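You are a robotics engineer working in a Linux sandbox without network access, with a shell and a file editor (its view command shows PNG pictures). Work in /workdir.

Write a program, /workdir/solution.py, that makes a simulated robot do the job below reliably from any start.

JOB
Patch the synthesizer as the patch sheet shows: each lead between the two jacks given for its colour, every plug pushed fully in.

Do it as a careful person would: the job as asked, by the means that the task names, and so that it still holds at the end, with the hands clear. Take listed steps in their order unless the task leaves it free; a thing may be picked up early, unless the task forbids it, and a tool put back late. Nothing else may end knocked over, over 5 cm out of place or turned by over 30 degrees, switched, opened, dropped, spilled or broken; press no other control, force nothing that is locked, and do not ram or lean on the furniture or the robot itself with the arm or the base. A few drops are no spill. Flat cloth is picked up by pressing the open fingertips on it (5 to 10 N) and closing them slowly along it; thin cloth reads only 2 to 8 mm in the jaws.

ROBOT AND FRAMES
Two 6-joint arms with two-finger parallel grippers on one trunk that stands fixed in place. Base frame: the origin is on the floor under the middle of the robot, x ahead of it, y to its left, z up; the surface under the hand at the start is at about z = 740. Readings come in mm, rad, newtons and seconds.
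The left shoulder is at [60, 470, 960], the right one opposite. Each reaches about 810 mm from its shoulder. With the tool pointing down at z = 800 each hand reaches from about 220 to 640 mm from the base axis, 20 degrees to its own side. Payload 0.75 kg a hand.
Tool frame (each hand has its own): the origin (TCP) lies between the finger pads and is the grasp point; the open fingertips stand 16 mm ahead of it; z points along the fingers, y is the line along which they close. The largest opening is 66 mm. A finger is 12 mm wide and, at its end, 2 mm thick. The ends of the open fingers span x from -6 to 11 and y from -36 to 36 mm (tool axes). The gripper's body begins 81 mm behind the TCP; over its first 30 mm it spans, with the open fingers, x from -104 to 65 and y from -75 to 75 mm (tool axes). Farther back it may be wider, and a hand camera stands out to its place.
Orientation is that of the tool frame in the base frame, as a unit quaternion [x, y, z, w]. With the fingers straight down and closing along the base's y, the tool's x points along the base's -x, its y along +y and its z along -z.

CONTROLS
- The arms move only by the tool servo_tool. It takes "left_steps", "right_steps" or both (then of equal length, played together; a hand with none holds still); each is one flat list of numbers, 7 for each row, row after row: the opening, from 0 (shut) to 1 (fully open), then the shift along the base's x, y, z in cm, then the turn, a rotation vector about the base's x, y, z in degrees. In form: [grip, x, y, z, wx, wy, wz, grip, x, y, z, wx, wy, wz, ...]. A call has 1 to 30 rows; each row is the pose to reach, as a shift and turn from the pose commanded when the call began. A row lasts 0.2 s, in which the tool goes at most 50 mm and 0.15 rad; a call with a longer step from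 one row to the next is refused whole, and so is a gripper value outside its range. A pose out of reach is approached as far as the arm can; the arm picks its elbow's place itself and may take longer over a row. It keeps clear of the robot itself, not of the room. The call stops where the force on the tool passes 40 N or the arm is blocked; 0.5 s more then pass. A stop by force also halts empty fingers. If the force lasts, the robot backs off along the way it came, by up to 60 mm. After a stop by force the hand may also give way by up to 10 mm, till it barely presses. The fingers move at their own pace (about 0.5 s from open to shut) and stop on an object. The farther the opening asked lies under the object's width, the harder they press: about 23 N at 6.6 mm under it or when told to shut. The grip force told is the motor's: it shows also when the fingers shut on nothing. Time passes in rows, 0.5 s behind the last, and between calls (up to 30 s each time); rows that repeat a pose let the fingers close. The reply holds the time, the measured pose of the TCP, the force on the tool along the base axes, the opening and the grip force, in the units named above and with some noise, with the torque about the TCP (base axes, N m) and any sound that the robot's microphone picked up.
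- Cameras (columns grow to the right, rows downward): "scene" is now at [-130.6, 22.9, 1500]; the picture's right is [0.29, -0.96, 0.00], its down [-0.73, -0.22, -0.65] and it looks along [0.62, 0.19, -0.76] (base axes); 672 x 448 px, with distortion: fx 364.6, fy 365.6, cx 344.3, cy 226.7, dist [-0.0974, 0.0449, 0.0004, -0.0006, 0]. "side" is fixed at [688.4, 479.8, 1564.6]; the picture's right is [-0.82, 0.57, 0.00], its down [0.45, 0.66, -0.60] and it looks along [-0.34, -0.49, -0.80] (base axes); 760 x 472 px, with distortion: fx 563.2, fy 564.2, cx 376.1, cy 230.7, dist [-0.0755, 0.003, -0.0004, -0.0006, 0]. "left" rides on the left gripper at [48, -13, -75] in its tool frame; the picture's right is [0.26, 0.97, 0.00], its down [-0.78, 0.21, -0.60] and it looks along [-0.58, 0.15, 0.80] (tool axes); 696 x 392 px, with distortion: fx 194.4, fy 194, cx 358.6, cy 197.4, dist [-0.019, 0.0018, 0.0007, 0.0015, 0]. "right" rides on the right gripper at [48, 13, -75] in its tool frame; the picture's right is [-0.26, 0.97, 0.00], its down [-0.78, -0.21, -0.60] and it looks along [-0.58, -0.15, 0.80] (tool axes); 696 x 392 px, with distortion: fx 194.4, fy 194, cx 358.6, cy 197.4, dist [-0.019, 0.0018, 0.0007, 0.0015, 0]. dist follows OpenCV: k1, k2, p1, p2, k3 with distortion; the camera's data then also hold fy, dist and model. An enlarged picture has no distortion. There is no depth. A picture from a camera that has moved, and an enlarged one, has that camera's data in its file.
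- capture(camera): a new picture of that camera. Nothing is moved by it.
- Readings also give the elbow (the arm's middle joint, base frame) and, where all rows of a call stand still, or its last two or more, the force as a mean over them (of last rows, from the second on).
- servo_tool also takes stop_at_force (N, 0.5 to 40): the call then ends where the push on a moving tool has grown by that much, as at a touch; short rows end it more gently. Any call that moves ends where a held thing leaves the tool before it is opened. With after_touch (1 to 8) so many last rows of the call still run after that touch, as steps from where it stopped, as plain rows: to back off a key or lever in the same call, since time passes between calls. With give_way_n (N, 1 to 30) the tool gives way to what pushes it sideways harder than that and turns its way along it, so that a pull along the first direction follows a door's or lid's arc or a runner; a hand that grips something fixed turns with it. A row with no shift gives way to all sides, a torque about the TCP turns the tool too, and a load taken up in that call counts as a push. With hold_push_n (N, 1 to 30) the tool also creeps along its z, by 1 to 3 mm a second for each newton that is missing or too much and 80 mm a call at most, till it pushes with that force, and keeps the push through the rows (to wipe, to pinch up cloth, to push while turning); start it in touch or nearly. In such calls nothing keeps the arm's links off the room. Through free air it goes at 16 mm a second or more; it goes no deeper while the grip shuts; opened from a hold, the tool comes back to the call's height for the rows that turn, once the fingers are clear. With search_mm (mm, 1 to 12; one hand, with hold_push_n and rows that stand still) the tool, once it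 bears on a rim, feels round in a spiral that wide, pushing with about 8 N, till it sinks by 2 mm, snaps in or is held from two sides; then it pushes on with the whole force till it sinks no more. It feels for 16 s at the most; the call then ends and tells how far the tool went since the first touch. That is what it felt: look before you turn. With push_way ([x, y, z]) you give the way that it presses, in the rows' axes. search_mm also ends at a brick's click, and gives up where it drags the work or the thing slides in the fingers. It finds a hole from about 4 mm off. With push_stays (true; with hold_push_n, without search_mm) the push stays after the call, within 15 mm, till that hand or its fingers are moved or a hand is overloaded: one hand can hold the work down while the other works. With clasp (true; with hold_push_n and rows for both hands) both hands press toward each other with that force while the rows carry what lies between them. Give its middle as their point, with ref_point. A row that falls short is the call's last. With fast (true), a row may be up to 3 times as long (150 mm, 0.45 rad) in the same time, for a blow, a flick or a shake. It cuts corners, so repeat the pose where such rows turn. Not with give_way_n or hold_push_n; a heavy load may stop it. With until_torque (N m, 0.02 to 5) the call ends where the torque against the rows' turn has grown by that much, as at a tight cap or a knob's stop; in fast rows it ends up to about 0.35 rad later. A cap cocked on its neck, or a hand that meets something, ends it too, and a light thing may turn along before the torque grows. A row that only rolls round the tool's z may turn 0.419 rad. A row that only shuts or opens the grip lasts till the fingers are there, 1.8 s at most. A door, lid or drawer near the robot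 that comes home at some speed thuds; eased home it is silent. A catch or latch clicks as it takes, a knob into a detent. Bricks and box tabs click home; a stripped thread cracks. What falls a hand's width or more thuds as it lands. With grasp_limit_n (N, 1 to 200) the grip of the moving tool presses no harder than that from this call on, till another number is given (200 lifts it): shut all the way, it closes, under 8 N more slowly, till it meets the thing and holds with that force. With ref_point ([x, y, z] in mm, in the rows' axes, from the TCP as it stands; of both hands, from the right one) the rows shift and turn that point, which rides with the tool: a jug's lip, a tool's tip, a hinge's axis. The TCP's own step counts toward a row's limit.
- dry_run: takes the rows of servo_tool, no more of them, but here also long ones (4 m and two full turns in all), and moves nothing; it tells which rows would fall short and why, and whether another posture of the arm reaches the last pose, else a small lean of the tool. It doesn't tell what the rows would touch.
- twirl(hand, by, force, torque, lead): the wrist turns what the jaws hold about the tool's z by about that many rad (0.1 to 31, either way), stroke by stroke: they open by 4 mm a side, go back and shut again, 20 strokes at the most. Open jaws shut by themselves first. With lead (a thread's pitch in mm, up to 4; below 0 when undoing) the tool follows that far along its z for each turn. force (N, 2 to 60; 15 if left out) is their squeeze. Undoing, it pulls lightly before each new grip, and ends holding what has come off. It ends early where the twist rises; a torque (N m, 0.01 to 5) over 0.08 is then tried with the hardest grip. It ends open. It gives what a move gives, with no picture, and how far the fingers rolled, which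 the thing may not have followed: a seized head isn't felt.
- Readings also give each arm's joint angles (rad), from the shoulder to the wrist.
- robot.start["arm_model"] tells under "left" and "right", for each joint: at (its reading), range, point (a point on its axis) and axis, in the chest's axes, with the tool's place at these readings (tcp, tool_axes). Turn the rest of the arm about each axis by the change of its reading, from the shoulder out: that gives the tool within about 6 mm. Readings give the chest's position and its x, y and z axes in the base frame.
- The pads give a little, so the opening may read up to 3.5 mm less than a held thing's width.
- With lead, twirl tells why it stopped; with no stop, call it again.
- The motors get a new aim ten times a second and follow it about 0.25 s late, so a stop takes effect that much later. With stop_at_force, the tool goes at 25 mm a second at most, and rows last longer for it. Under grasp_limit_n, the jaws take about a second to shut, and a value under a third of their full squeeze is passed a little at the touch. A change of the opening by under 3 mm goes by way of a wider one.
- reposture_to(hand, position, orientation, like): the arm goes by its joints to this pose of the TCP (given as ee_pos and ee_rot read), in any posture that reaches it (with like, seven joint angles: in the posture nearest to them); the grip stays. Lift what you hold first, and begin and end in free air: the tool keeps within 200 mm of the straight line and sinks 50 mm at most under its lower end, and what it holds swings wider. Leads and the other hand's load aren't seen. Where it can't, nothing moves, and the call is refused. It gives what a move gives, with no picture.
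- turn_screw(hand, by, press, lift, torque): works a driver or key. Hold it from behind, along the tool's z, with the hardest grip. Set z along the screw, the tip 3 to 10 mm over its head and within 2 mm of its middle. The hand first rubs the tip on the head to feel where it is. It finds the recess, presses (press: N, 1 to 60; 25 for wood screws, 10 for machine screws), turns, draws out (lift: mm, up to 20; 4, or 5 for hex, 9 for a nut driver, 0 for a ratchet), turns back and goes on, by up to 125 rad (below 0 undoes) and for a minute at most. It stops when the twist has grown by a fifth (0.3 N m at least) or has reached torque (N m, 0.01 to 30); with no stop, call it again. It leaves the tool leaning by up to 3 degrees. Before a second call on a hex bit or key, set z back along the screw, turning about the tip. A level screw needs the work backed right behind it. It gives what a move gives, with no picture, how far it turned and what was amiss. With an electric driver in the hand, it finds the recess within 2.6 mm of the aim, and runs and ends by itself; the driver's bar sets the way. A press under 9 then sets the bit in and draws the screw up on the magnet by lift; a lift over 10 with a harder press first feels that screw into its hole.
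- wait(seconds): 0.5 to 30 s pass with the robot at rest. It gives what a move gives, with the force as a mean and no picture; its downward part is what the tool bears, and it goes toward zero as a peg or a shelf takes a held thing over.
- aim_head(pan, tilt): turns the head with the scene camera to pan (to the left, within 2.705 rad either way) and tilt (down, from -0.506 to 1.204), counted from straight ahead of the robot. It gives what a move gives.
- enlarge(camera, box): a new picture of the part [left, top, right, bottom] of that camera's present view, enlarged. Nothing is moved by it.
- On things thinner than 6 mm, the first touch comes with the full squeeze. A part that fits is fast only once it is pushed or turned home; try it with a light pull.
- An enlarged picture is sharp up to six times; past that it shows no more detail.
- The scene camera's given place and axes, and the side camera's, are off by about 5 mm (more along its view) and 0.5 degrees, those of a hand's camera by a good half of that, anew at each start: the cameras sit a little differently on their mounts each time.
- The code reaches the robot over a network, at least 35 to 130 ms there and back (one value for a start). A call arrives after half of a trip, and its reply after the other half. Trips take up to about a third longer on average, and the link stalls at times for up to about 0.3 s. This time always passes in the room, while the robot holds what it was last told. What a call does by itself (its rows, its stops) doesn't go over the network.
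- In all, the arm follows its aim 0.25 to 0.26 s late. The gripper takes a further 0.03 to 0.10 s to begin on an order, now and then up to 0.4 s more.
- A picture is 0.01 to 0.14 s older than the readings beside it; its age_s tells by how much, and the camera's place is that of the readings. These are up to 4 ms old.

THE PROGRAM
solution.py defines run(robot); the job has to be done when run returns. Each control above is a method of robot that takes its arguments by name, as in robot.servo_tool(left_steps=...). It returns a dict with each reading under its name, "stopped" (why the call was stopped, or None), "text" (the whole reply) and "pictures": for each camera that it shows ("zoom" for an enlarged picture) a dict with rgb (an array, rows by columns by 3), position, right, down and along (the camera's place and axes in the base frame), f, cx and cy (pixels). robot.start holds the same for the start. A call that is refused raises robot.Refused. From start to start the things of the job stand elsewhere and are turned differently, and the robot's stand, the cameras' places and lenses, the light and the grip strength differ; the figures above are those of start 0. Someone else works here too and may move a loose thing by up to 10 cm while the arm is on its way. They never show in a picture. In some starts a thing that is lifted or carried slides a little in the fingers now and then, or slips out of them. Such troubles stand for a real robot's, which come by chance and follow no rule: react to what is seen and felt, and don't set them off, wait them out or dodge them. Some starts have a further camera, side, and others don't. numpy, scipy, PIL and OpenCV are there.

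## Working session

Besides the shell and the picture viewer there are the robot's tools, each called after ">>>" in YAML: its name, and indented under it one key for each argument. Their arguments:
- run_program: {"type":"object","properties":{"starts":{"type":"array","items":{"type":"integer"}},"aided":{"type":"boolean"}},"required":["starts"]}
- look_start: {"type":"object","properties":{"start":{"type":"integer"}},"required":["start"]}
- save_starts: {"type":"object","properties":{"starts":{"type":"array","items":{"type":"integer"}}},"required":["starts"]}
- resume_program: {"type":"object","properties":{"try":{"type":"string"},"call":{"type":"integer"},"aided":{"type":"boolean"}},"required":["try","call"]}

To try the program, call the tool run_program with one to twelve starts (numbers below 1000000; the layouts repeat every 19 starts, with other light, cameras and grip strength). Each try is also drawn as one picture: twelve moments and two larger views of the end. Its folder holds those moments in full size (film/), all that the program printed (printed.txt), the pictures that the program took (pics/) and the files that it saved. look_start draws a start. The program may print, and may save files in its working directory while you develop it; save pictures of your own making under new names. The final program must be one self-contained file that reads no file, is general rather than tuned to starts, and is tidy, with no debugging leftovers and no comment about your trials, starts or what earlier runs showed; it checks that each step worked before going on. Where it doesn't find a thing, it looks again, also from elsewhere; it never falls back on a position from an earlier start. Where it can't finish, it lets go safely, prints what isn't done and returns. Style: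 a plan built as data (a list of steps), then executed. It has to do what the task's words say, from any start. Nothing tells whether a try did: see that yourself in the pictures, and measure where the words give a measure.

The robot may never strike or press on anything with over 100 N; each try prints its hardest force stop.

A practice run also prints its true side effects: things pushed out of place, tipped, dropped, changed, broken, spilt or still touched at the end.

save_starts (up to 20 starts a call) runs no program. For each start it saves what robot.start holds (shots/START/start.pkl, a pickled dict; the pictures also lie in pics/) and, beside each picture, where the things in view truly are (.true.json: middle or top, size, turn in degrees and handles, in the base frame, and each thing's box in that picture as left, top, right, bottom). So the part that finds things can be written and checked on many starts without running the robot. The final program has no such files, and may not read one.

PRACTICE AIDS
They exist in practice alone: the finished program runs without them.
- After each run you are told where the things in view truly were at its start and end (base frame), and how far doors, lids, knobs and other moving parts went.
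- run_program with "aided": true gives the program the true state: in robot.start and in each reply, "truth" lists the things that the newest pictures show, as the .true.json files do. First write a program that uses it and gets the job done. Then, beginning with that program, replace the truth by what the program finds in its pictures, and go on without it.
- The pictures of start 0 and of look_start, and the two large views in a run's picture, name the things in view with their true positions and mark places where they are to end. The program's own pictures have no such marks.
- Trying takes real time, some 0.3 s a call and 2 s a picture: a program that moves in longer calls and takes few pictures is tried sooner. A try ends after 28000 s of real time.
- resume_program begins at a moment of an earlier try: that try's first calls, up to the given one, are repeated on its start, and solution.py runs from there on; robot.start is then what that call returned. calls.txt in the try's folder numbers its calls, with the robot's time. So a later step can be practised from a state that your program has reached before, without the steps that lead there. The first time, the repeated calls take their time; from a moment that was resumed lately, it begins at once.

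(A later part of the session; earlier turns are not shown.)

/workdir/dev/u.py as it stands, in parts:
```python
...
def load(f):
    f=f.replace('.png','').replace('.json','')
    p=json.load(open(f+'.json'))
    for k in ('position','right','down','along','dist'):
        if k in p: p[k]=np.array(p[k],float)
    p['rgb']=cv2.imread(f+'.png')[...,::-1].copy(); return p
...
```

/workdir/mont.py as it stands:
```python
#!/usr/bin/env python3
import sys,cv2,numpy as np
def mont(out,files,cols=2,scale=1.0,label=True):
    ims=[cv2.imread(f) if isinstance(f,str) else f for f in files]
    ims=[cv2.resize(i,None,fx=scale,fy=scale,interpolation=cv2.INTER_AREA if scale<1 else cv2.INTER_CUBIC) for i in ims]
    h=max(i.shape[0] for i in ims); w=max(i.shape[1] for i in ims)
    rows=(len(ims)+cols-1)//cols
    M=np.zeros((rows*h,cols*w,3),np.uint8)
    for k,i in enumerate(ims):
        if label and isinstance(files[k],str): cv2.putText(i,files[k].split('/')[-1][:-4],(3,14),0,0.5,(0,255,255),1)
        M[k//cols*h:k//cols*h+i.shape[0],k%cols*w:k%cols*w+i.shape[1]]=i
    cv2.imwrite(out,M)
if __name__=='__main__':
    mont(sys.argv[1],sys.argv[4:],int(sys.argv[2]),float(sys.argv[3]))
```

```bash
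cd /workdir && wc solution.py; awk '$1>=165' runs/018_start0/out.txt | grep -v '^ \|^Trace' | cut -c1-150 | head -100
```

```text
 1523  8965 74423 solution.py
165   feel [0. 0.] [ 0.8  0.2 -2.1] [ 5.2 -1.6  2.8]
166   feel [-0.8  0. ] [ 0.1  0.3 -2.3] [ 6.5 -1.   2.3]
167   feel [-1.6  0. ] [ 0.   0.4 -2.1] [ 8.8 -3.8 -2.7]
168   feel [-2.4  0. ] [-2.3  0.5 -0.7] [ 3.5 -1.2  0.5]
169   feel [-1.6  0. ] [-4.5 -0.4 -0.4] [ 2.2 -2.4 -1.4]
170   feel [-0.8  0. ] [-3.4 -0.5  0.1] [-0.9  2.4  1.1]
171   feel [0. 0.] [-0.7  0.2 -1.5] [-2.1  1.5  1.1]
172   feel [0.8 0. ] [ 0.2  0.2 -3. ] [-2.8  1.9  2.5]
173   feel [1.6 0. ] [ 0.5 -0.  -5. ] [-7.8  3.   5.4]
174   push 2 [ 0.6  0.  -7.6] [-1.5  0.2  6.1] 
175   push 7 [ 0.9  0.3 -8.7] [-1.7  1.2  8.9] 
176   push 11 [ 0.7  0.1 -9.9] [ 1.2 -0.6 12.3] 
177     servo_tool ['heard: snap']
177   push 15 [  0.9   0.6 -13.5] [ 3.8 -0.8 10.7] snap
178   seat [  1.1   0.5 -13.7] [ 1.1  2.3 11.7] snap
179   relax [  1.1   0.5 -13.7] [-3.2  2.   6. ] snap
183   panel agree 92 [-0.   1.1 -1.2]
183   seat ENV GATE [-0.1  0.  -0.8] 0.46
183   seat CLOCK OUT [ 0.1 -0.   0.3] 0.48
183 STEP Step(colour='blue', jacks=('FILTER CUTOFF', 'LFO OUT'), ends=1)
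185   cand [296.3 321.5 745.1] h97d-1 0.19
185   cand [340.  326.2 745. ] h97d-1 0.2
185  truth T[303 328 745]h97d0 T[347 333 745]h97d0
185  stances {('left', 'FILTER CUTOFF'): (1.5, -25), ('left', 'LFO OUT'): (0.2, 0), ('right', 'FILTER CUTOFF'): (0.4, 5), ('right', 'LFO OUT'): (2.8, 
185  choice left [296.3 321.5 745.1] h97d-1 tilt 35 [1.  0.1 0. ] 0.2 LFO OUT [0.0, 0.0]
187    search [(0.2, 8, 4), (0.18, 3, 5), (0.18, 19, 3), (inf, 1, 46), (inf, 6, 45), (inf, 7, 46)]
187  found [296.8 324.4 740.9] h98d-4 0.18 T[303 328 745]h97d0 T[347 333 745]h97d0
189  back 20 miss [ 1.1 -1.3  0.4] tilt 43.9 0.7 fit 0.09 F [-2.5  1.3  2.3]
191  back 0 miss [ 0.7  1.1 -0.2] tilt 34.6 0.2 fit 0.15 F [-0.1 -1.   7.6]
192  closed 9.6 [-3.2 -1.5 11.3]
194  held [-1.   0.2  0.9] tip [25.1  0.3 27.3] tilt 30.1 0.2 fit 0.13 w 9.6
197  held [-1.1  0.3  1. ] tip [24.7  0.6 27.8] tilt 31.3 0.6 fit 0.16 w 9.6
197  agree 67 tip [-12.7   0.1  22.6] -> [-16.9 -13.4  28.3] T[444 121 845]h178d87 T[394  48 756]h70d39
199  held [-1.1  0.1  1.1] tip [25.1 -0.1 27.2] tilt 29.7 -0.3 fit 0.16 w 9.6
199  agree 64 tip [-0.5 -1.6  6.4] -> [-0.6 -1.2  5.6] T[462 136 823]h179d90 T[394  48 757]h68d39
200   lower [1.6 0.3 3. ] [ 0.5 -1.2  0.8]
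201   lower [0.7 0.6 1.5] [-0.3 -0.9  1.2]
202   lower [-0.5 -0.3  1.2] [0.4 0.5 0.7]
203   touch [ 0.1  0.4 -1.8] [-0.5  1.3  1.8]
204   feel [0. 0.] [ 0.6  0.2 -3.6] [-0.3  2.1  2.6]
205   push 2 [ 0.9  0.4 -7.8] [-3.9  4.2  6.2] 
206   push 7 [ 0.9  0.6 -9.2] [-0.4  1.   8. ] 
207   push 11 [  0.9   0.5 -10.5] [ 0.3 -0.5 11. ] 
208     servo_tool ['heard: snap']
208   push 15 [  1.    0.9 -14.3] [ 2.5 -0.8 12.5] snap
209   seat [  1.3   0.7 -14.4] [-4.9  2.6 12.7] snap
210   relax [  1.5   0.8 -14.2] [-7.5  4.1  6.1] snap
214   panel agree 82 [-0.   1.  -1.2]
214   seat ENV GATE [ 0.  -0.  -0.8] 0.39
214   seat CLOCK OUT [ 0.  -0.   0.3] 0.49
214   seat LFO OUT [0.1 0.  0.1] 0.37
214 STEP Step(colour='blue', jacks=('FILTER CUTOFF', 'LFO OUT'), ends=2)
216   cand [418.9  43.8 744.9] h-176d1 0.83
217   cand [384.6  40.6 756.2] h-171d35 0.14
217  truth T[462 136 803]h177d89 T[394  48 757]h68d40
217  stances {('left', 'FILTER CUTOFF'): (1.5, -25), ('right', 'FILTER CUTOFF'): (0.4, 5)}
217  choice left [384.6  40.6 756.2] h-171d35 tilt 35 [-0.   1.  -0.2] 0.5 FILTER CUTOFF [0.0]
219    search [(0.14, 1, 11), (0.15, 2, 11), (0.15, 11, 12)]
219  found [394.5  45.6 757.3] h-169d36 0.14 T[462 136 803]h177d89 T[394  48 757]h68d40
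221  back 20 miss [-1.2  0.9 -3.1] tilt 37.5 -0.1 fit 0.14 F [-3.5  2.9  0.7]
223  back 0 miss [ 0.3 -0.2  0.5] tilt 34.6 -0.2 fit 0.13 F [-2.4  3.1  1.2]
224  closed 10.0 [-1.8  1.3  0.9]
226  held [0.6 0.3 0.9] tip [25.2  0.4 29.6] tilt 35.8 0.1 fit 0.14 w 10.0
228  held [0.7 0.2 0.5] tip [26.  -0.2 28.1] tilt 33.1 -0.7 fit 0.22 w 10.0
228  agree 52 tip [-12.2  -1.   22.6] -> [-14.7 -13.1  24.7] T[462 136 803]h177d89 T[492 -50 842]h61d88
230  held [0.6 0.1 0.3] tip [24.5  0.1 29.8] tilt 37.7 0.2 fit 0.24 w 10.0
230  agree 56 tip [ 0.9 -1.1  5.9] -> [ 1.2 -2.   6.4] T[462 136 803]h176d89 T[508 -45 823]h61d86
231   lower [-1.1  0.4  1.7] [-2.3  3.9  1.3]
232   lower [-0.4  0.6  2.4] [-2.9  3.9  2.3]
233   lower [0.4 0.1 2. ] [-1.6  2.5  0.5]
234   touch [ 0.7 -0.3  0.2] [-1.1  1.7  2. ]
235   feel [0. 0.] [ 0.9  0.2 -0.5] [ 3.2 -4.2  3.8]
236   feel [0. 0.] [ 0.3  0.1 -0.4] [ 3.6 -3.7  1.8]
237   feel [-0.8  0. ] [ 0.2 -0.1 -0.1] [ 5.1 -4.6 -0.3]
238   feel [-1.6  0. ] [-1.1  0.7  0.7] [ 3.  -4.9 -0.3]
239   feel [-2.4  0. ] [-2.9  1.3  1.1] [ 5.1 -4.7 -0.1]
240   feel [-1.6  0. ] [-2.7  0.8  1. ] [-2.8  3.2  0.4]
241   feel [-0.8  0. ] [-1.5 -0.   0.5] [-4.4  5.2  4.1]
242   feel [0. 0.] [-0.5 -1.   0.2] [-1.2  3.9  3.2]
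243   feel [0.8 0. ] [ 0.4 -1.1 -0.5] [-1.6  3.7  4.1]
244   feel [1.6 0. ] [ 0.5 -0.9 -0.6] [-0.4  1.1  1.3]
245   feel [2.4 0. ] [ 1.3 -0.6 -2.5] [-3.6  2.9  2.9]
246   feel [3.2 0. ] [ 2.9 -0.7 -3.6] [-8.4  7.7  5.8]
247   push 2 [ 3.6 -0.6 -6.6] [-3.3  2.6  6.4] 
248   push 7 [ 3.4 -0.7 -8.5] [-4.3  4.2 11. ] 
249     servo_tool ['heard: snap']
249   push 11 [  3.1  -0.4 -12.1] [ 0.  -0.2 12.3] snap
250   seat [  3.5  -0.4 -13.3] [-5.9  2.9 12.9] snap
251   relax [  3.5  -0.3 -13.3] [-4.4  4.1  8.1] snap
254     servo_tool ['stopped in row 5 (left hand): the arm was blocked; the commanded pose is now the measured one']
254 Traceback (most recent call last):
<run_path>.Setback: the left hand stopped: stopped in row 5 (left hand): the arm was blocked; the commanded pose is now the measured one
254 END real 802 cpu 25
```

View /workdir/runs/018_start0/film.png

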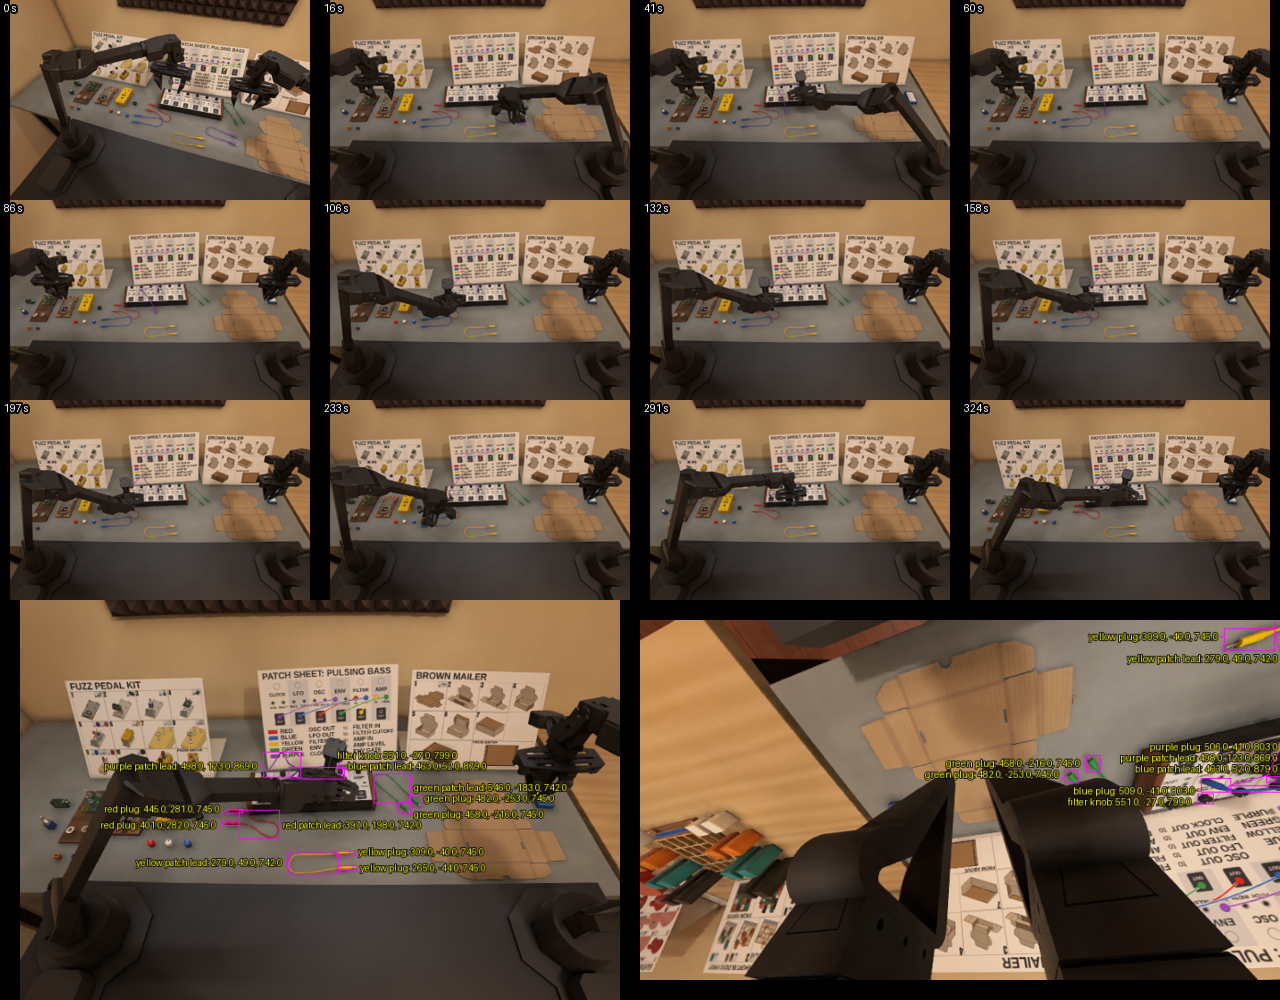

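```bash
cd /workdir && R=runs/018_start0; ls $R/film; python3 - <<'E'
import pickle
log=pickle.load(open('/workdir/runs/018_start0/log.pkl','rb'))
for l in log[-4:]: print(l[0],len(l[2].get('left_steps',[]))//7,{k[5:]:v for k,v in l[3].items() if k in('left_ee_pos','left_force','left_joint angles','left_ft_torque')},l[3]['time'])
print([(l[0],len(l[2].get('left_steps',l[2].get('right_steps',[])))//7,l[3].get('time')) for l in log[183:215]])
E
./mont.py v/a.png 3 0.85 $R/c054.jpg $R/c079.jpg $R/c119.jpg $R/c183.jpg $R/c214.jpg $R/c219.jpg $R/c228.jpg $R/c230.jpg $R/c199.jpg
```

```text
00_0s.png
01_16s.png
02_41s.png
03_60s.png
04_86s.png
05_106s.png
06_132s.png
07_158s.png
08_197s.png
09_233s.png
10_291s.png
11_324s.png
251 2 {'ee_pos': [502.4, -39.3, 813.5], 'force': [-4.4, 4.1, 8.1], 'ft_torque': [0.03, 0.04, 0.03], 'joint angles': [0.988, 0.948, 0.0, 1.155, -1.168, 0.504, 1.517]} 318.9
252 3 {'ee_pos': [502.3, -39.2, 813.6], 'force': [-0.5, -1.8, -0.6], 'ft_torque': [0.03, 0.02, 0.07], 'joint angles': [0.988, 0.948, 0.0, 1.155, -1.168, 0.504, 1.518]} 321.1
253 6 {'ee_pos': [470.7, -23.6, 837.3], 'force': [3.1, -4.0, -4.7], 'ft_torque': [-0.18, 0.11, -0.13], 'joint angles': [1.023, 0.805, 0.0, 1.351, -1.248, 0.513, 1.642]} 322.9
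254 21 {'ee_pos': [466.9, -9.6, 837.2], 'force': [2.6, -0.8, -6.0], 'ft_torque': [-0.35, 0.12, -0.14], 'joint angles': [1.016, 0.785, 0.0, 1.332, -1.005, 0.586, 1.389]} 324.3
[(184, 0, None), (185, 0, None), (186, 18, 233.3), (187, 0, None), (188, 6, 235.4), (189, 0, None), (190, 7, 237.7), (191, 0, None), (192, 3, 239.4), (193, 7, 241.4), (194, 0, None), (195, 24, 247.1), (196, 24, 252.5), (197, 0, None), (198, 9, 255.5), (199, 0, None), (200, 2, 257.0), (201, 2, 258.0), (202, 2, 259.0), (203, 2, 260.0), (204, 2, 261.0), (205, 3, 262.2), (206, 2, 263.2), (207, 2, 264.2), (208, 2, 265.2), (209, 2, 266.2), (210, 2, 267.1), (211, 3, 269.4), (212, 6, 271.2), (213, 22, 276.2), (214, 0, None), (215, 0, None)]
```

View /workdir/v/a.png

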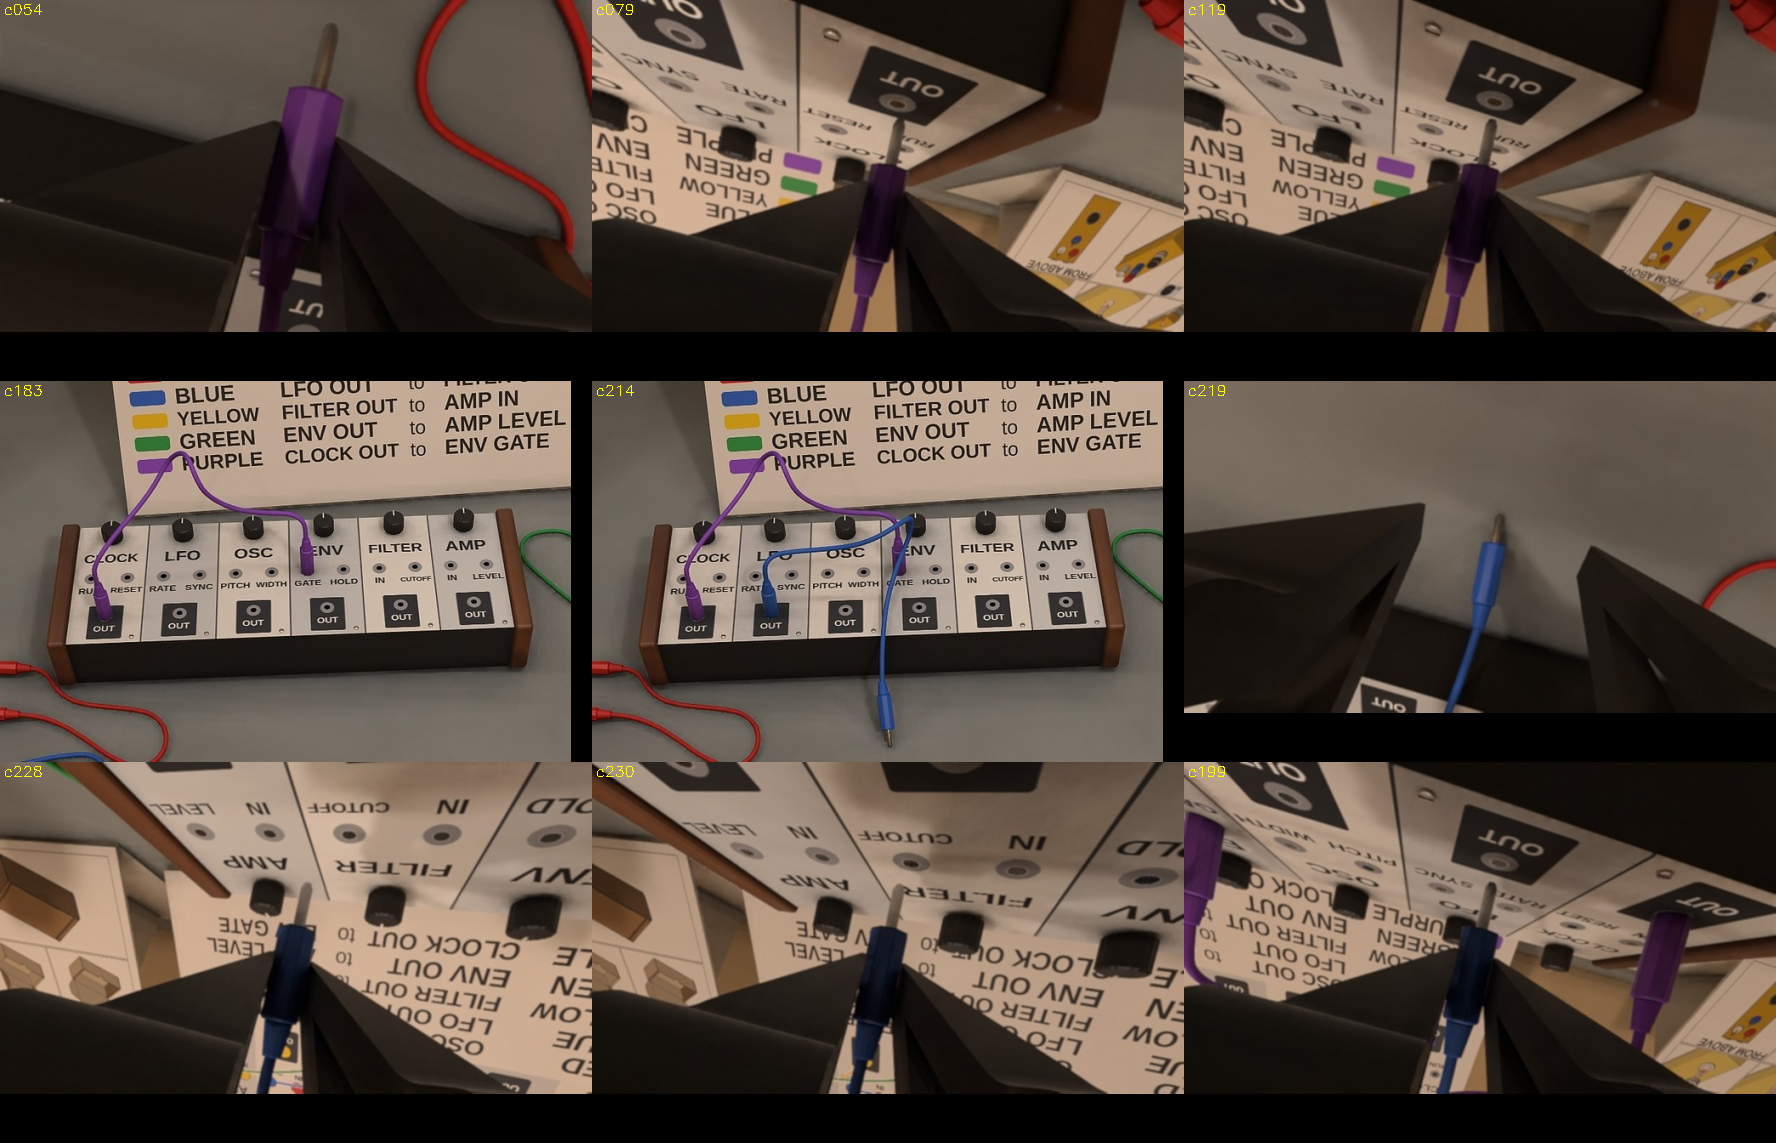

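```bash
cd /workdir && wc -l src/*.py dev/wrap.py && cat build.sh && cat src/00_head.py src/10_geometry.py src/20_colour.py src/25_fingers.py src/30_plug.py
```

```text
   62 src/00_head.py
  144 src/10_geometry.py
   48 src/20_colour.py
   48 src/25_fingers.py
  147 src/30_plug.py
  143 src/40_panel.py
   28 src/42_sheet.py
   88 src/45_arm.py
  183 src/50_hand.py
  176 src/55_bench.py
  110 src/60_grasp.py
   60 src/65_pick.py
   95 src/70_insert.py
  128 src/80_job.py
   35 dev/wrap.py
 1495 total
#!/bin/bash
cd /workdir
python3 - "$@" <<'P'
import sys,glob
parts=[open(f).read().rstrip('\n') for f in sorted(glob.glob('src/*.py'))]
open('dev/lib.py','w').write('\n\n\n'.join(parts)+'\n')
if sys.argv[1:]!=['lib']:
    parts+=[open(f).read().rstrip('\n') for f in sys.argv[1:]]
    open('solution.py','w').write('\n\n\n'.join(parts)+'\n')
P
"""Patches the synthesizer as its patch sheet shows. Lengths are in mm."""

from collections import namedtuple
from itertools import product

import cv2
import numpy as np
from scipy import ndimage
from scipy.spatial import cKDTree
from scipy.spatial.transform import Rotation

PIXEL_MIDDLE = 0.5
TABLE_Z = 740.0
TABLE_MIDDLE = np.array([420.0, 0.0, TABLE_Z])
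HUES = {"red": 2, "yellow": 48, "green": 133, "blue": 222, "purple": 271}

# A plug, along its axis from the shoulder that meets the panel.
PIN, BODY, TAIL = 14.0, 26.0, 10.0
PIN_RADIUS, BODY_RADIUS, TAIL_RADII, CABLE_RADIUS = 1.75, 5.5, (4.5, 2.8), 1.9
PLUG_HALF = 5.1

# The panel, seen from the front: x to the right, y to the back, from its middle.
PANEL_Z = TABLE_Z + 52.0
PANEL_HALF, SYNTH_HALF = np.array([168.0, 60.0]), (182.0, 63.0)
MODULES = [("CLOCK", "RUN", "RESET"), ("LFO", "RATE", "SYNC"), ("OSC", "PITCH", "WIDTH"),
           ("ENV", "GATE", "HOLD"), ("FILTER", "IN", "CUTOFF"), ("AMP", "IN", "LEVEL")]
MODULE_X = 56.0 * (np.arange(6) - 2.5)
JACKS = {f"{module} {name}": np.array([x + dx, y, 0.0])
         for (module, first, second), x in zip(MODULES, MODULE_X)
         for name, dx, y in ((first, -14, 4), (second, 14, 4), ("OUT", 0, -34))}
KNOB_Y = 46.0

# The patch sheet leans back and shows the panel enlarged, this far up from its foot.
SHEET_LEAN, DIAGRAM_SCALE, DIAGRAM_RISE = np.radians(30), 1.13, 201.0

# Outline edges of one finger in the tool's axes, y counted from its gripping face.
FINGER_EDGES = np.array([[[7.4, 2.45, 16], [15.0, 17.5, -20]],
                         [[-21.1, 5.5, -40], [-1.95, 0.4, 16]],
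                         [[-1.95, 0.4, 16], [7.4, 0.4, 16]]])
FULL_OPENING, LOOK_OPENING, PICK_OPENING, RELEASE_OPENING = 66.0, 44.0, 22.0, 18.0
HELD_OPENING, HELD_SLACK = 9.8, 1.6

# Sections of one finger (z, x from and to, y from and to) and the hand's blocks (x, y and z, each from and to).
FINGER_SECTIONS = np.array([[-77, -26, 27, 6.5, 26], [-44, -22, 26, 6, 26], [-30, -18, 17, 4.6, 21.7],
                            [16, -2, 7.4, 0.3, 2.5]])
HAND_BLOCKS = [((-26, 22), (-75, 75), (-113, -77)), ((45, 65), (-24, 24), (-95, -75)),
               ((-104, -62), (-22, 22), (-148, -95)), ((-118, -104), (-22, 22), (-148, -115)),
               ((-35, 35), (-35, 35), (-230, -113))]

# The robot's own stand and shoulders, as upright blocks: x, y, half their width and depth, and their top.
ROBOT_POSTS = [(0, 0, 180, 600, 834), (60, 470, 105, 105, 1020), (60, -470, 105, 105, 1020)]

# The arm's joints: sag and growth of the friction band (rad for each N m of load), the band itself (rad)
# and their stiffness (N m for each rad).
SAG = np.array([0, 2.9, 2.0, 9.0, 4.0, 0]) / 1000
BAND = np.array([2.4, 8.0, 6.0, 2.0, 2.5, 2.0]) / 1000
BAND_GROWTH = np.array([0, 1.6, 0, 0, 0, 0]) / 1000
STIFFNESS = np.array([150.0, 265.0, 265.0, 150.0, 150.0, 40.0])


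class Setback(Exception):
    """A step did not work; the scene has to be looked at anew."""
# ---------------------------------------------------------------- geometry

UP = np.array([0.0, 0.0, 1.0])


def unit(v):
    v = np.asarray(v, float)
    return v / np.maximum(np.linalg.norm(v, axis=-1, keepdims=True), 1e-12)


def heading(angle):
    return np.array([np.cos(angle), np.sin(angle), 0.0])


def rotation(rotvec):
    return cv2.Rodrigues(np.asarray(rotvec, float))[0]


def rotvec(matrix):
    return cv2.Rodrigues(matrix)[0].ravel()


def axes(z, x):
    """Right-handed axes with the given z and an x as near to the given one as can be."""
    z = unit(z)
    x = unit(np.asarray(x, float) - z * np.dot(x, z))
    return np.column_stack([x, np.cross(z, x), z])


def angle_between(a, b):
    return np.degrees(np.arccos(np.clip(unit(a) @ unit(b), -1, 1)))


class Pose:
    """A rigid transform: pose @ pose chains them, pose(points) maps points."""

    def __init__(self, R=None, t=(0, 0, 0)):
        self.R = np.eye(3) if R is None else np.asarray(R, float)
        self.t = np.asarray(t, float)

    def __matmul__(self, other):
        return Pose(self.R @ other.R, self.R @ other.t + self.t)

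    def __call__(self, points):
        return np.asarray(points, float) @ self.R.T + self.t

    def inv(self):
        return Pose(self.R.T, -self.R.T @ self.t)

    def shifted(self, by):
        return Pose(self.R, self.t + by)

    def nudged(self, step):
        """Shifted (mm) and turned (degrees) in its own axes."""
        return self @ Pose(rotation(np.radians(step[3:6])), step[:3])

    def toward(self, other, share):
        turn = rotation(share * rotvec(other.R @ self.R.T))
        return Pose(turn @ self.R, self.t + share * (other.t - self.t))


class View:
    """A picture with its lens and the camera's pose as the robot reads it."""

    def __init__(self, picture):
        self.rgb = np.ascontiguousarray(picture["rgb"][..., :3], np.uint8)
        self.size = np.array(self.rgb.shape[1::-1])
        self.focal = np.array([picture["f"], picture.get("fy", picture["f"])], float)
        self.centre = np.array([picture["cx"], picture["cy"]], float) - PIXEL_MIDDLE
        self.dist = np.array(picture.get("dist", np.zeros(5)), float)
        self.pose = Pose(axes(picture["along"], picture["right"]), picture["position"])
        self.grey = cv2.cvtColor(self.rgb, cv2.COLOR_RGB2GRAY).astype(np.float32)

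    def pixels(self, points):
        """Pixels of points given in the camera's axes."""
        points = np.asarray(points, float)
        depth = np.maximum(points[..., 2], 1e-3)
        x, y = points[..., 0] / depth, points[..., 1] / depth
        if self.dist.any():
            k1, k2, p1, p2 = self.dist[:4]
            r2 = np.minimum(x * x + y * y, 9.0)
            gain = 1 + k1 * r2 + k2 * r2 * r2
            x, y = (x * gain + 2 * p1 * x * y + p2 * (r2 + 2 * x * x),
                    y * gain + p1 * (r2 + 2 * y * y) + 2 * p2 * x * y)
        return np.stack([x, y], -1) * self.focal + self.centre

    def project(self, points):
        return self.pixels(self.pose.inv()(points))

    def scale_at(self, point):
        """Pixels for each mm."""
        return self.focal[0] / max(self.pose.inv()(point)[2], 50.0)

    def rays(self, pixels):
        """Directions of pixels in the camera's axes, with a depth of one."""
        xy = (np.reshape(pixels, (-1, 2)) - self.centre) / self.focal
        if self.dist.any():
            xy = cv2.undistortPoints(xy[:, None], np.eye(3), self.dist)[:, 0]
        return np.column_stack([xy, np.ones(len(xy))])

    def on_level(self, pixels, z):
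        rays = self.rays(pixels) @ self.pose.R.T
        return self.pose.t + rays * ((z - self.pose.t[2]) / rays[:, 2])[:, None]

    def inside(self, pixels, margin=0):
        return ((pixels >= margin) & (pixels <= self.size - 1 - margin)).all(-1)


def sample(image, pixels):
    """Image values at fractional pixels (an array of n x 2 or rows x columns x 2)."""
    grid = np.clip(pixels, -1e4, 1e4).astype(np.float32)
    flat = grid.ndim == 2
    values = cv2.remap(image, grid[None] if flat else grid, None, cv2.INTER_LINEAR,
                       borderMode=cv2.BORDER_REPLICATE)
    return values[0] if flat else values


def peak_offset(before, at, after):
    return 0.5 * (before - after) / np.minimum(before - 2 * at + after, -1e-9)


def find_edges(image, pixels, normals, reach):
    """Along each normal, where the image falls most steeply: (offsets, steepness)."""
    steps = np.arange(-reach - 1.5, reach + 1.6, 0.5)
    profile = sample(image, pixels[:, None] + normals[:, None] * steps[:, None])
    fall = -ndimage.gaussian_filter1d(profile, 1.6, axis=1, order=1, mode="nearest") * 2
    favour = np.exp(-0.5 * (steps / (1.2 * reach)) ** 2)
    best = np.clip((fall * favour).argmax(1), 1, len(steps) - 2)
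    row = np.arange(len(pixels))
    fine = peak_offset(fall[row, best - 1], fall[row, best], fall[row, best + 1])
    return steps[best] + 0.5 * np.clip(fine, -1, 1), fall[row, best]


def robust_fit(misses, start, spread, noise, rounds=5):
    """Parameters that make misses(parameters) small, outliers aside; each is held near 0 by its spread."""
    x = np.array(start, float)
    prior = np.diag(1 / np.square(np.asarray(spread, float)))
    for _ in range(rounds):
        r = misses(x)
        J = np.column_stack([(misses(x + step) - r) / 0.01 for step in 0.01 * np.eye(len(x))])
        weight = 1 / (1 + (r / (2 * noise)) ** 2) ** 1.5 / noise ** 2
        normal = J.T @ (J * weight[:, None]) + prior
        x = x - np.linalg.solve(normal, J.T @ (weight * r) + prior @ x)
    return x, np.linalg.inv(normal)
# ---------------------------------------------------------------- colours

def white_balanced(rgb):
    """The picture with the cast of its commonest near-grey taken out."""
    pixels = rgb[::4, ::4].reshape(-1, 3).astype(np.float32) + 1
    pixels = pixels[(pixels.max(1) < 250) & (pixels.mean(1) > 55)]
    casts = np.log(pixels[:, [0, 2]] / pixels[:, [1]])
    cast = np.array([0.05, -0.08])
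    likely = np.exp(-((casts - cast) ** 2).sum(1) / 0.045)
    for width in (0.15, 0.1, 0.07, 0.05):
        weight = likely * np.exp(-((casts - cast) ** 2).sum(1) / (2 * width ** 2))
        cast = (weight @ casts + 1e-6 * cast) / (weight.sum() + 1e-6)
    return (rgb / np.exp([cast[0], 0, cast[1]])).astype(np.float32)


class Colours:
    """Where a picture shows the colours of the leads."""

    def __init__(self, rgb):
        self.rgb = white_balanced(rgb)
        self.hue, saturation, value = cv2.split(cv2.cvtColor(cv2.GaussianBlur(self.rgb, (0, 0), 0.6), cv2.COLOR_RGB2HSV))
        self.saturation = saturation * value / (value + 5)

    def likeness(self, colour):
        """From 0 to 1, whatever the shade. Red and yellow must be purer, to tell them from wood and card."""
        width, least = (14, 0.45) if colour in ("red", "yellow") else (26, 0.3)
        gap = (self.hue - HUES[colour] + 180) % 360 - 180
        return np.clip(0.5 + (self.saturation * np.exp(-(gap / width) ** 4) - least) / 0.36, 0, 1)

    def mask(self, colour):
        return self.likeness(colour) > 0.5

    def leads(self, but=None, margin=1):
        """The pixels on or near any lead but that of one colour."""
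        mask = np.any([self.mask(colour) for colour in HUES if colour != but], axis=0).astype(np.uint8)
        return cv2.dilate(mask, np.ones((2 * margin + 1,) * 2, np.uint8)) > 0

    def cover(self, colour):
        """The share of each pixel that has this colour: along an edge, the mix of what lies on either side."""
        likeness = self.likeness(colour)
        mask = (likeness > 0.5).astype(np.float32)
        disc = cv2.getStructuringElement(cv2.MORPH_ELLIPSE, (5, 5))
        inner, outer = cv2.erode(mask, disc), cv2.erode(1 - mask, disc)
        front, back = (cv2.GaussianBlur(self.rgb * weight[..., None], (0, 0), 1.6)
                       / (cv2.GaussianBlur(weight, (0, 0), 1.6)[..., None] + 1e-9)
                       for weight in (inner + 1e-3 * mask, outer + 1e-3 * (1 - mask)))
        share = (((self.rgb - back) * (front - back)).sum(-1) + 60 * likeness) / (((front - back) ** 2).sum(-1) + 60)
        return cv2.GaussianBlur(np.clip(share, inner, 1 - outer).astype(np.float32), (0, 0), 0.5)
# ---------------------------------------------------------------- the fingers in their own camera

def finger_outline(opening):
    """Points on the outline of both fingers, and the way the outline runs there."""
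    points, ways = [], []
    for side in (1, -1):
        for (a, b), count in zip(FINGER_EDGES, (30, 30, 6)):
            along = a + (b - a) * np.linspace(0, 1, count + 4)[2:-2, None]
            points.append((along + [0, opening / 2, 0]) * [1, side, 1])
            ways.append(np.tile(unit(b - a) * [side, 1, side], (count, 1)))
    return np.vstack(points), np.vstack(ways)


def fit_mount(view, mount):
    """The camera's true place on the hand, from the outline of the fully open fingers: (pose, share seen)."""
    points, ways = finger_outline(FULL_OPENING)
    darkness = -np.log(np.clip(cv2.GaussianBlur(view.grey, (0, 0), 0.7), 25, 110))

    def outline(x):
        return view.pixels(mount.nudged(x).inv()(points))

    way = unit(view.pixels(mount.inv()(points + 0.1 * ways)) - outline(np.zeros(6)))
    normals = np.column_stack([way[:, 1], -way[:, 0]])
    tries = []
    for start in np.vstack([np.zeros(6), 3 * np.eye(6)[:3], -3 * np.eye(6)[:3]]):
        x = start
        for reach in (14, 10, 6, 3, 2):
            edges = outline(x) + normals * find_edges(darkness, outline(x), normals, reach)[0][:, None]
            x = robust_fit(lambda y: ((outline(y) - edges) * normals).sum(1), x,
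                           [3, 3, 4, 0.3, 0.3, 0.3], reach / 6, 3)[0]
        offsets, steepness = find_edges(darkness, outline(x), normals, 3)
        tries.append((mount.nudged(x), np.mean((np.abs(offsets) < 0.7) & (steepness > 0.05))))
    return max(tries, key=lambda found: found[1])


def finger_mask(view, mount, opening, margin=1.0):
    """The pixels that the fingers may cover."""
    mask = np.zeros(view.grey.shape, np.uint8)
    hull = np.array([[7.4, 0.3, 16], [7.4, 2.5, 16], [-2, 0.3, 16], [-2, 2.5, 16], [15, 17.5, -20],
                     [17, 4.6, -30], [17, 21.7, -30], [-21.1, 5.5, -40], [-21.1, 25, -40]])
    root = np.array([[x, y, z] for x, z in ((17, -30), (26, -44), (27, -55), (-26, -55), (-21.1, -40))
                     for y in (6.5, 26.0)])
    for side in (1, -1):
        for part in (hull, root):
            corners = view.pixels(mount.inv()((part + [0, opening / 2, 0]) * [1, side, 1]))
            cv2.fillConvexPoly(mask, cv2.convexHull(np.round(corners).astype(np.int32)), 1)
    size = 2 * int(margin * view.focal[0] / 100) + 1
    return cv2.dilate(mask, np.ones((size, size), np.uint8)) > 0
# ---------------------------------------------------------------- plugs

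class Plug:
    """A plug's shoulder and the way its pin points."""

    def __init__(self, shoulder, way, misfit=0.0):
        self.shoulder, self.way, self.misfit = np.asarray(shoulder, float), unit(way), misfit

    def at(self, along):
        return self.shoulder + np.multiply.outer(along, self.way)

    @property
    def tip(self):
        return self.at(PIN)

    @property
    def middle(self):
        return self.at(-BODY / 2)

    def moved(self, pose):
        return Plug(pose(self.shoulder), pose.R @ self.way, self.misfit)


def rings(corners, *radii_and_heights):
    angles = (np.arange(corners) + 0.5) * 2 * np.pi / corners
    return np.array([[r * np.cos(a), r * np.sin(a), z] for r, z in radii_and_heights for a in angles])


# Body, tail and the start of the cable, from the middle of the body.
PLUG_PARTS = [rings(8, (BODY_RADIUS, BODY / 2), (BODY_RADIUS, -BODY / 2)),
              rings(12, (TAIL_RADII[0], 2 - BODY / 2), (TAIL_RADII[0], -BODY / 2), (TAIL_RADII[1], -BODY / 2 - TAIL)),
              rings(12, (CABLE_RADIUS, -BODY / 2), (CABLE_RADIUS, -BODY / 2 - TAIL - 12))]
PLUG_PIN = rings(12, (PIN_RADIUS, BODY / 2), (PIN_RADIUS, BODY / 2 + PIN))


def outline_distance(view, frame, pixels):
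    """How far pixels lie outside the coloured outline of a plug at frame (in the camera's axes)."""
    def outside(part):
        corners = view.pixels(frame(part))
        hull = corners[cv2.convexHull(corners.astype(np.float32), returnPoints=False)[:, 0]]
        way = unit(np.roll(hull, -1, 0) - hull)
        normals = np.column_stack([way[:, 1], -way[:, 0]])
        return (normals @ pixels.T - (hull * normals).sum(1)[:, None]).max(0)

    distance = np.min([outside(part) for part in PLUG_PARTS], axis=0)
    pin_in_front = frame.R[:, 2] @ frame([0, 0, BODY / 2]) < 0
    return np.maximum(distance, -outside(PLUG_PIN)) if pin_in_front else distance


def fit_plug(view, cover, guess, normal, spread, hidden=None):
    """Fits the plug's outline to cover, all in the camera's axes.

    spread tells how sure the guess is: along normal, sideways and lengthwise (mm), then in its
    turn about normal and its tilt toward it (degrees). The misfit is the outline's mean error in mm.
    """
    start = Pose(axes(guess.way, normal), guess.middle)
    scale = view.focal[0] / max(start.t[2], 40.0)
    usable = np.ones(cover.shape, bool) if hidden is None else ~hidden

    def band(x, width):
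        frame = start.nudged(x)
        ends = view.pixels(frame([[0, 0, BODY / 2], [0, 0, -BODY / 2 - TAIL - 2.5]]))
        low = np.clip(ends.min(0) - 8 * scale - width, 0, view.size - 1).astype(int)
        high = np.clip(ends.max(0) + 8 * scale + width, 0, view.size - 1).astype(int)
        stride = max(1, int(width / 3))
        pixels = np.mgrid[low[0]:high[0] + 1:stride, low[1]:high[1] + 1:stride].reshape(2, -1).T
        pixels = pixels[(pixels - ends[1]) @ (ends[0] - ends[1]) >= 0]
        pixels = pixels[np.abs(outline_distance(view, frame, pixels)) < width]
        return pixels[usable[pixels[:, 1], pixels[:, 0]]], stride

    def settle(x, blur, roll, rounds):
        pixels, stride = band(x, 3 * blur)
        if len(pixels) * stride ** 2 < 25 * scale * 6 * blur:
            return x, np.inf
        seen = (cv2.GaussianBlur(cover, (0, 0), np.sqrt(blur ** 2 - 1)) if blur > 1.2 else cover)
        seen = seen[pixels[:, 1], pixels[:, 0]]

        def misses(y):
            return 0.5 - 0.5 * np.tanh(0.85 * (outline_distance(view, start.nudged(y), pixels) - y[6]) / blur) - seen

        x = robust_fit(misses, x, [*spread, roll, 0.1], 0.25, rounds)[0]
        return x, (np.sqrt(np.mean(misses(x) ** 2)) * 4.6 * blur + max(abs(x[6]) - 1.3, 0)) / scale

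    x = np.zeros(7)
    for blur in (2.0, 1.0, 0.4):
        x, misfit = settle(x, max(1.1, blur * scale), 0.01, 3)
    if scale > 3 and misfit < 1.5:
        tries = [settle(x + [0, 0, 0, 0, 0, roll, 0], 1.1, 30, 3) for roll in (-15, 0, 15)]
        x, misfit = settle(min(tries, key=lambda found: found[1])[0], 1.1, 30, 3)
    frame = start.nudged(x)
    spine = view.pixels(frame(np.outer(np.linspace(-BODY / 2 - TAIL, BODY / 2, 19), UP)))
    if np.mean(sample(cover, spine) * view.inside(spine)) < 0.35:
        misfit = np.inf
    plug = Plug(frame([0, 0, BODY / 2]), frame.R[:, 2], misfit)
    plug.frame, plug.x = frame, x #DEV
    return plug


def plug_shapes(cover, scale, most=4):
    """Where cover looks like a plug seen at scale (px per mm): (its middle, its way in the picture), best first."""
    grain = 0.6
    coarse = cv2.resize(cover, None, fx=grain / scale, fy=grain / scale, interpolation=cv2.INTER_AREA)
    rows, columns = np.mgrid[-18:19, -18:19] / grain
    angles = np.radians(np.arange(0, 360, 12))
    scores = []
    for angle in angles:
        along = (columns * np.cos(angle) + rows * np.sin(angle)) / 0.95
        aside = np.abs(rows * np.cos(angle) - columns * np.sin(angle))
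        radius = np.interp(along, [-BODY / 2 - TAIL, -BODY / 2], [TAIL_RADII[1], PLUG_HALF])
        outside = np.maximum(aside - radius, along - BODY / 2)
        telling = np.where(along > BODY / 2, 2, np.clip(aside - 1.5, 0.2, 1) * (along > -BODY / 2 - TAIL))
        kernel = np.tanh(0.5 - outside) * (outside < 4) * telling
        kernel /= np.where(kernel > 0, kernel[kernel > 0].sum(), -kernel[kernel < 0].sum())
        scores.append(cv2.filter2D(coarse, -1, kernel, borderType=cv2.BORDER_CONSTANT))
    best, turn = np.max(scores, axis=0), np.argmax(scores, axis=0)
    shapes = []
    while len(shapes) < most and best.max() > 0.33:
        column, row = cv2.minMaxLoc(best)[3]
        shapes.append(((np.array([column, row]) + 0.5) * scale / grain - 0.5, heading(angles[turn[row, column]])[:2]))
        plug_shapes.scores = getattr(plug_shapes, 'scores', [])[-9:] + [round(float(best.max()), 2)] #DEV
        cv2.line(best, *[tuple(int(n) for n in np.round([column, row] + end * grain * shapes[-1][1]))
                         for end in (12, -24)], 0, int(15 * grain))
    return shapes


def slanted_ways(view, pixel, way, slants):
    """The ray through a pixel, and the ways in space that show there along a way in the picture."""
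    ray, ahead = unit(view.rays([pixel, pixel + way]))
    return ray, [np.cos(slant) * unit(ahead - ray) + np.sin(slant) * ray for slant in np.radians(slants)]


def resting_plug(view, cover, hidden, pixel, way, level):
    """The plug, lying or leaning on a level, that shows at a pixel of a far camera; in the base frame."""
    up = view.pose.R.T @ UP
    fits = []
    for sense in (1, -1):
        ray, ways = slanted_ways(view, pixel, sense * way, (-50, -25, 0, 25, 50))
        flat = unit(ways[2] - ray * (ways[2] @ up) / (ray @ up))
        for guess in [flat] + [w for w in ways if w @ up < -0.2]:
            height = level + max(PLUG_HALF, 1.5 - (PIN + BODY / 2) * (guess @ up))
            middle = ray * (height - view.pose.t[2]) / (ray @ up)
            spread = [0.3, 5, 5, 15, 1 if guess is flat else 10]
            plug = fit_plug(view, cover, Plug(middle + guess * BODY / 2, guess), up if guess is flat else ray,
                            spread, hidden)
            fits.append((plug.misfit * (0.8 if guess is flat else 1), plug))
    resting_plug.fits = fits #DEV
    return min(fits, key=lambda fit: fit[0])[1].moved(view.pose)
```

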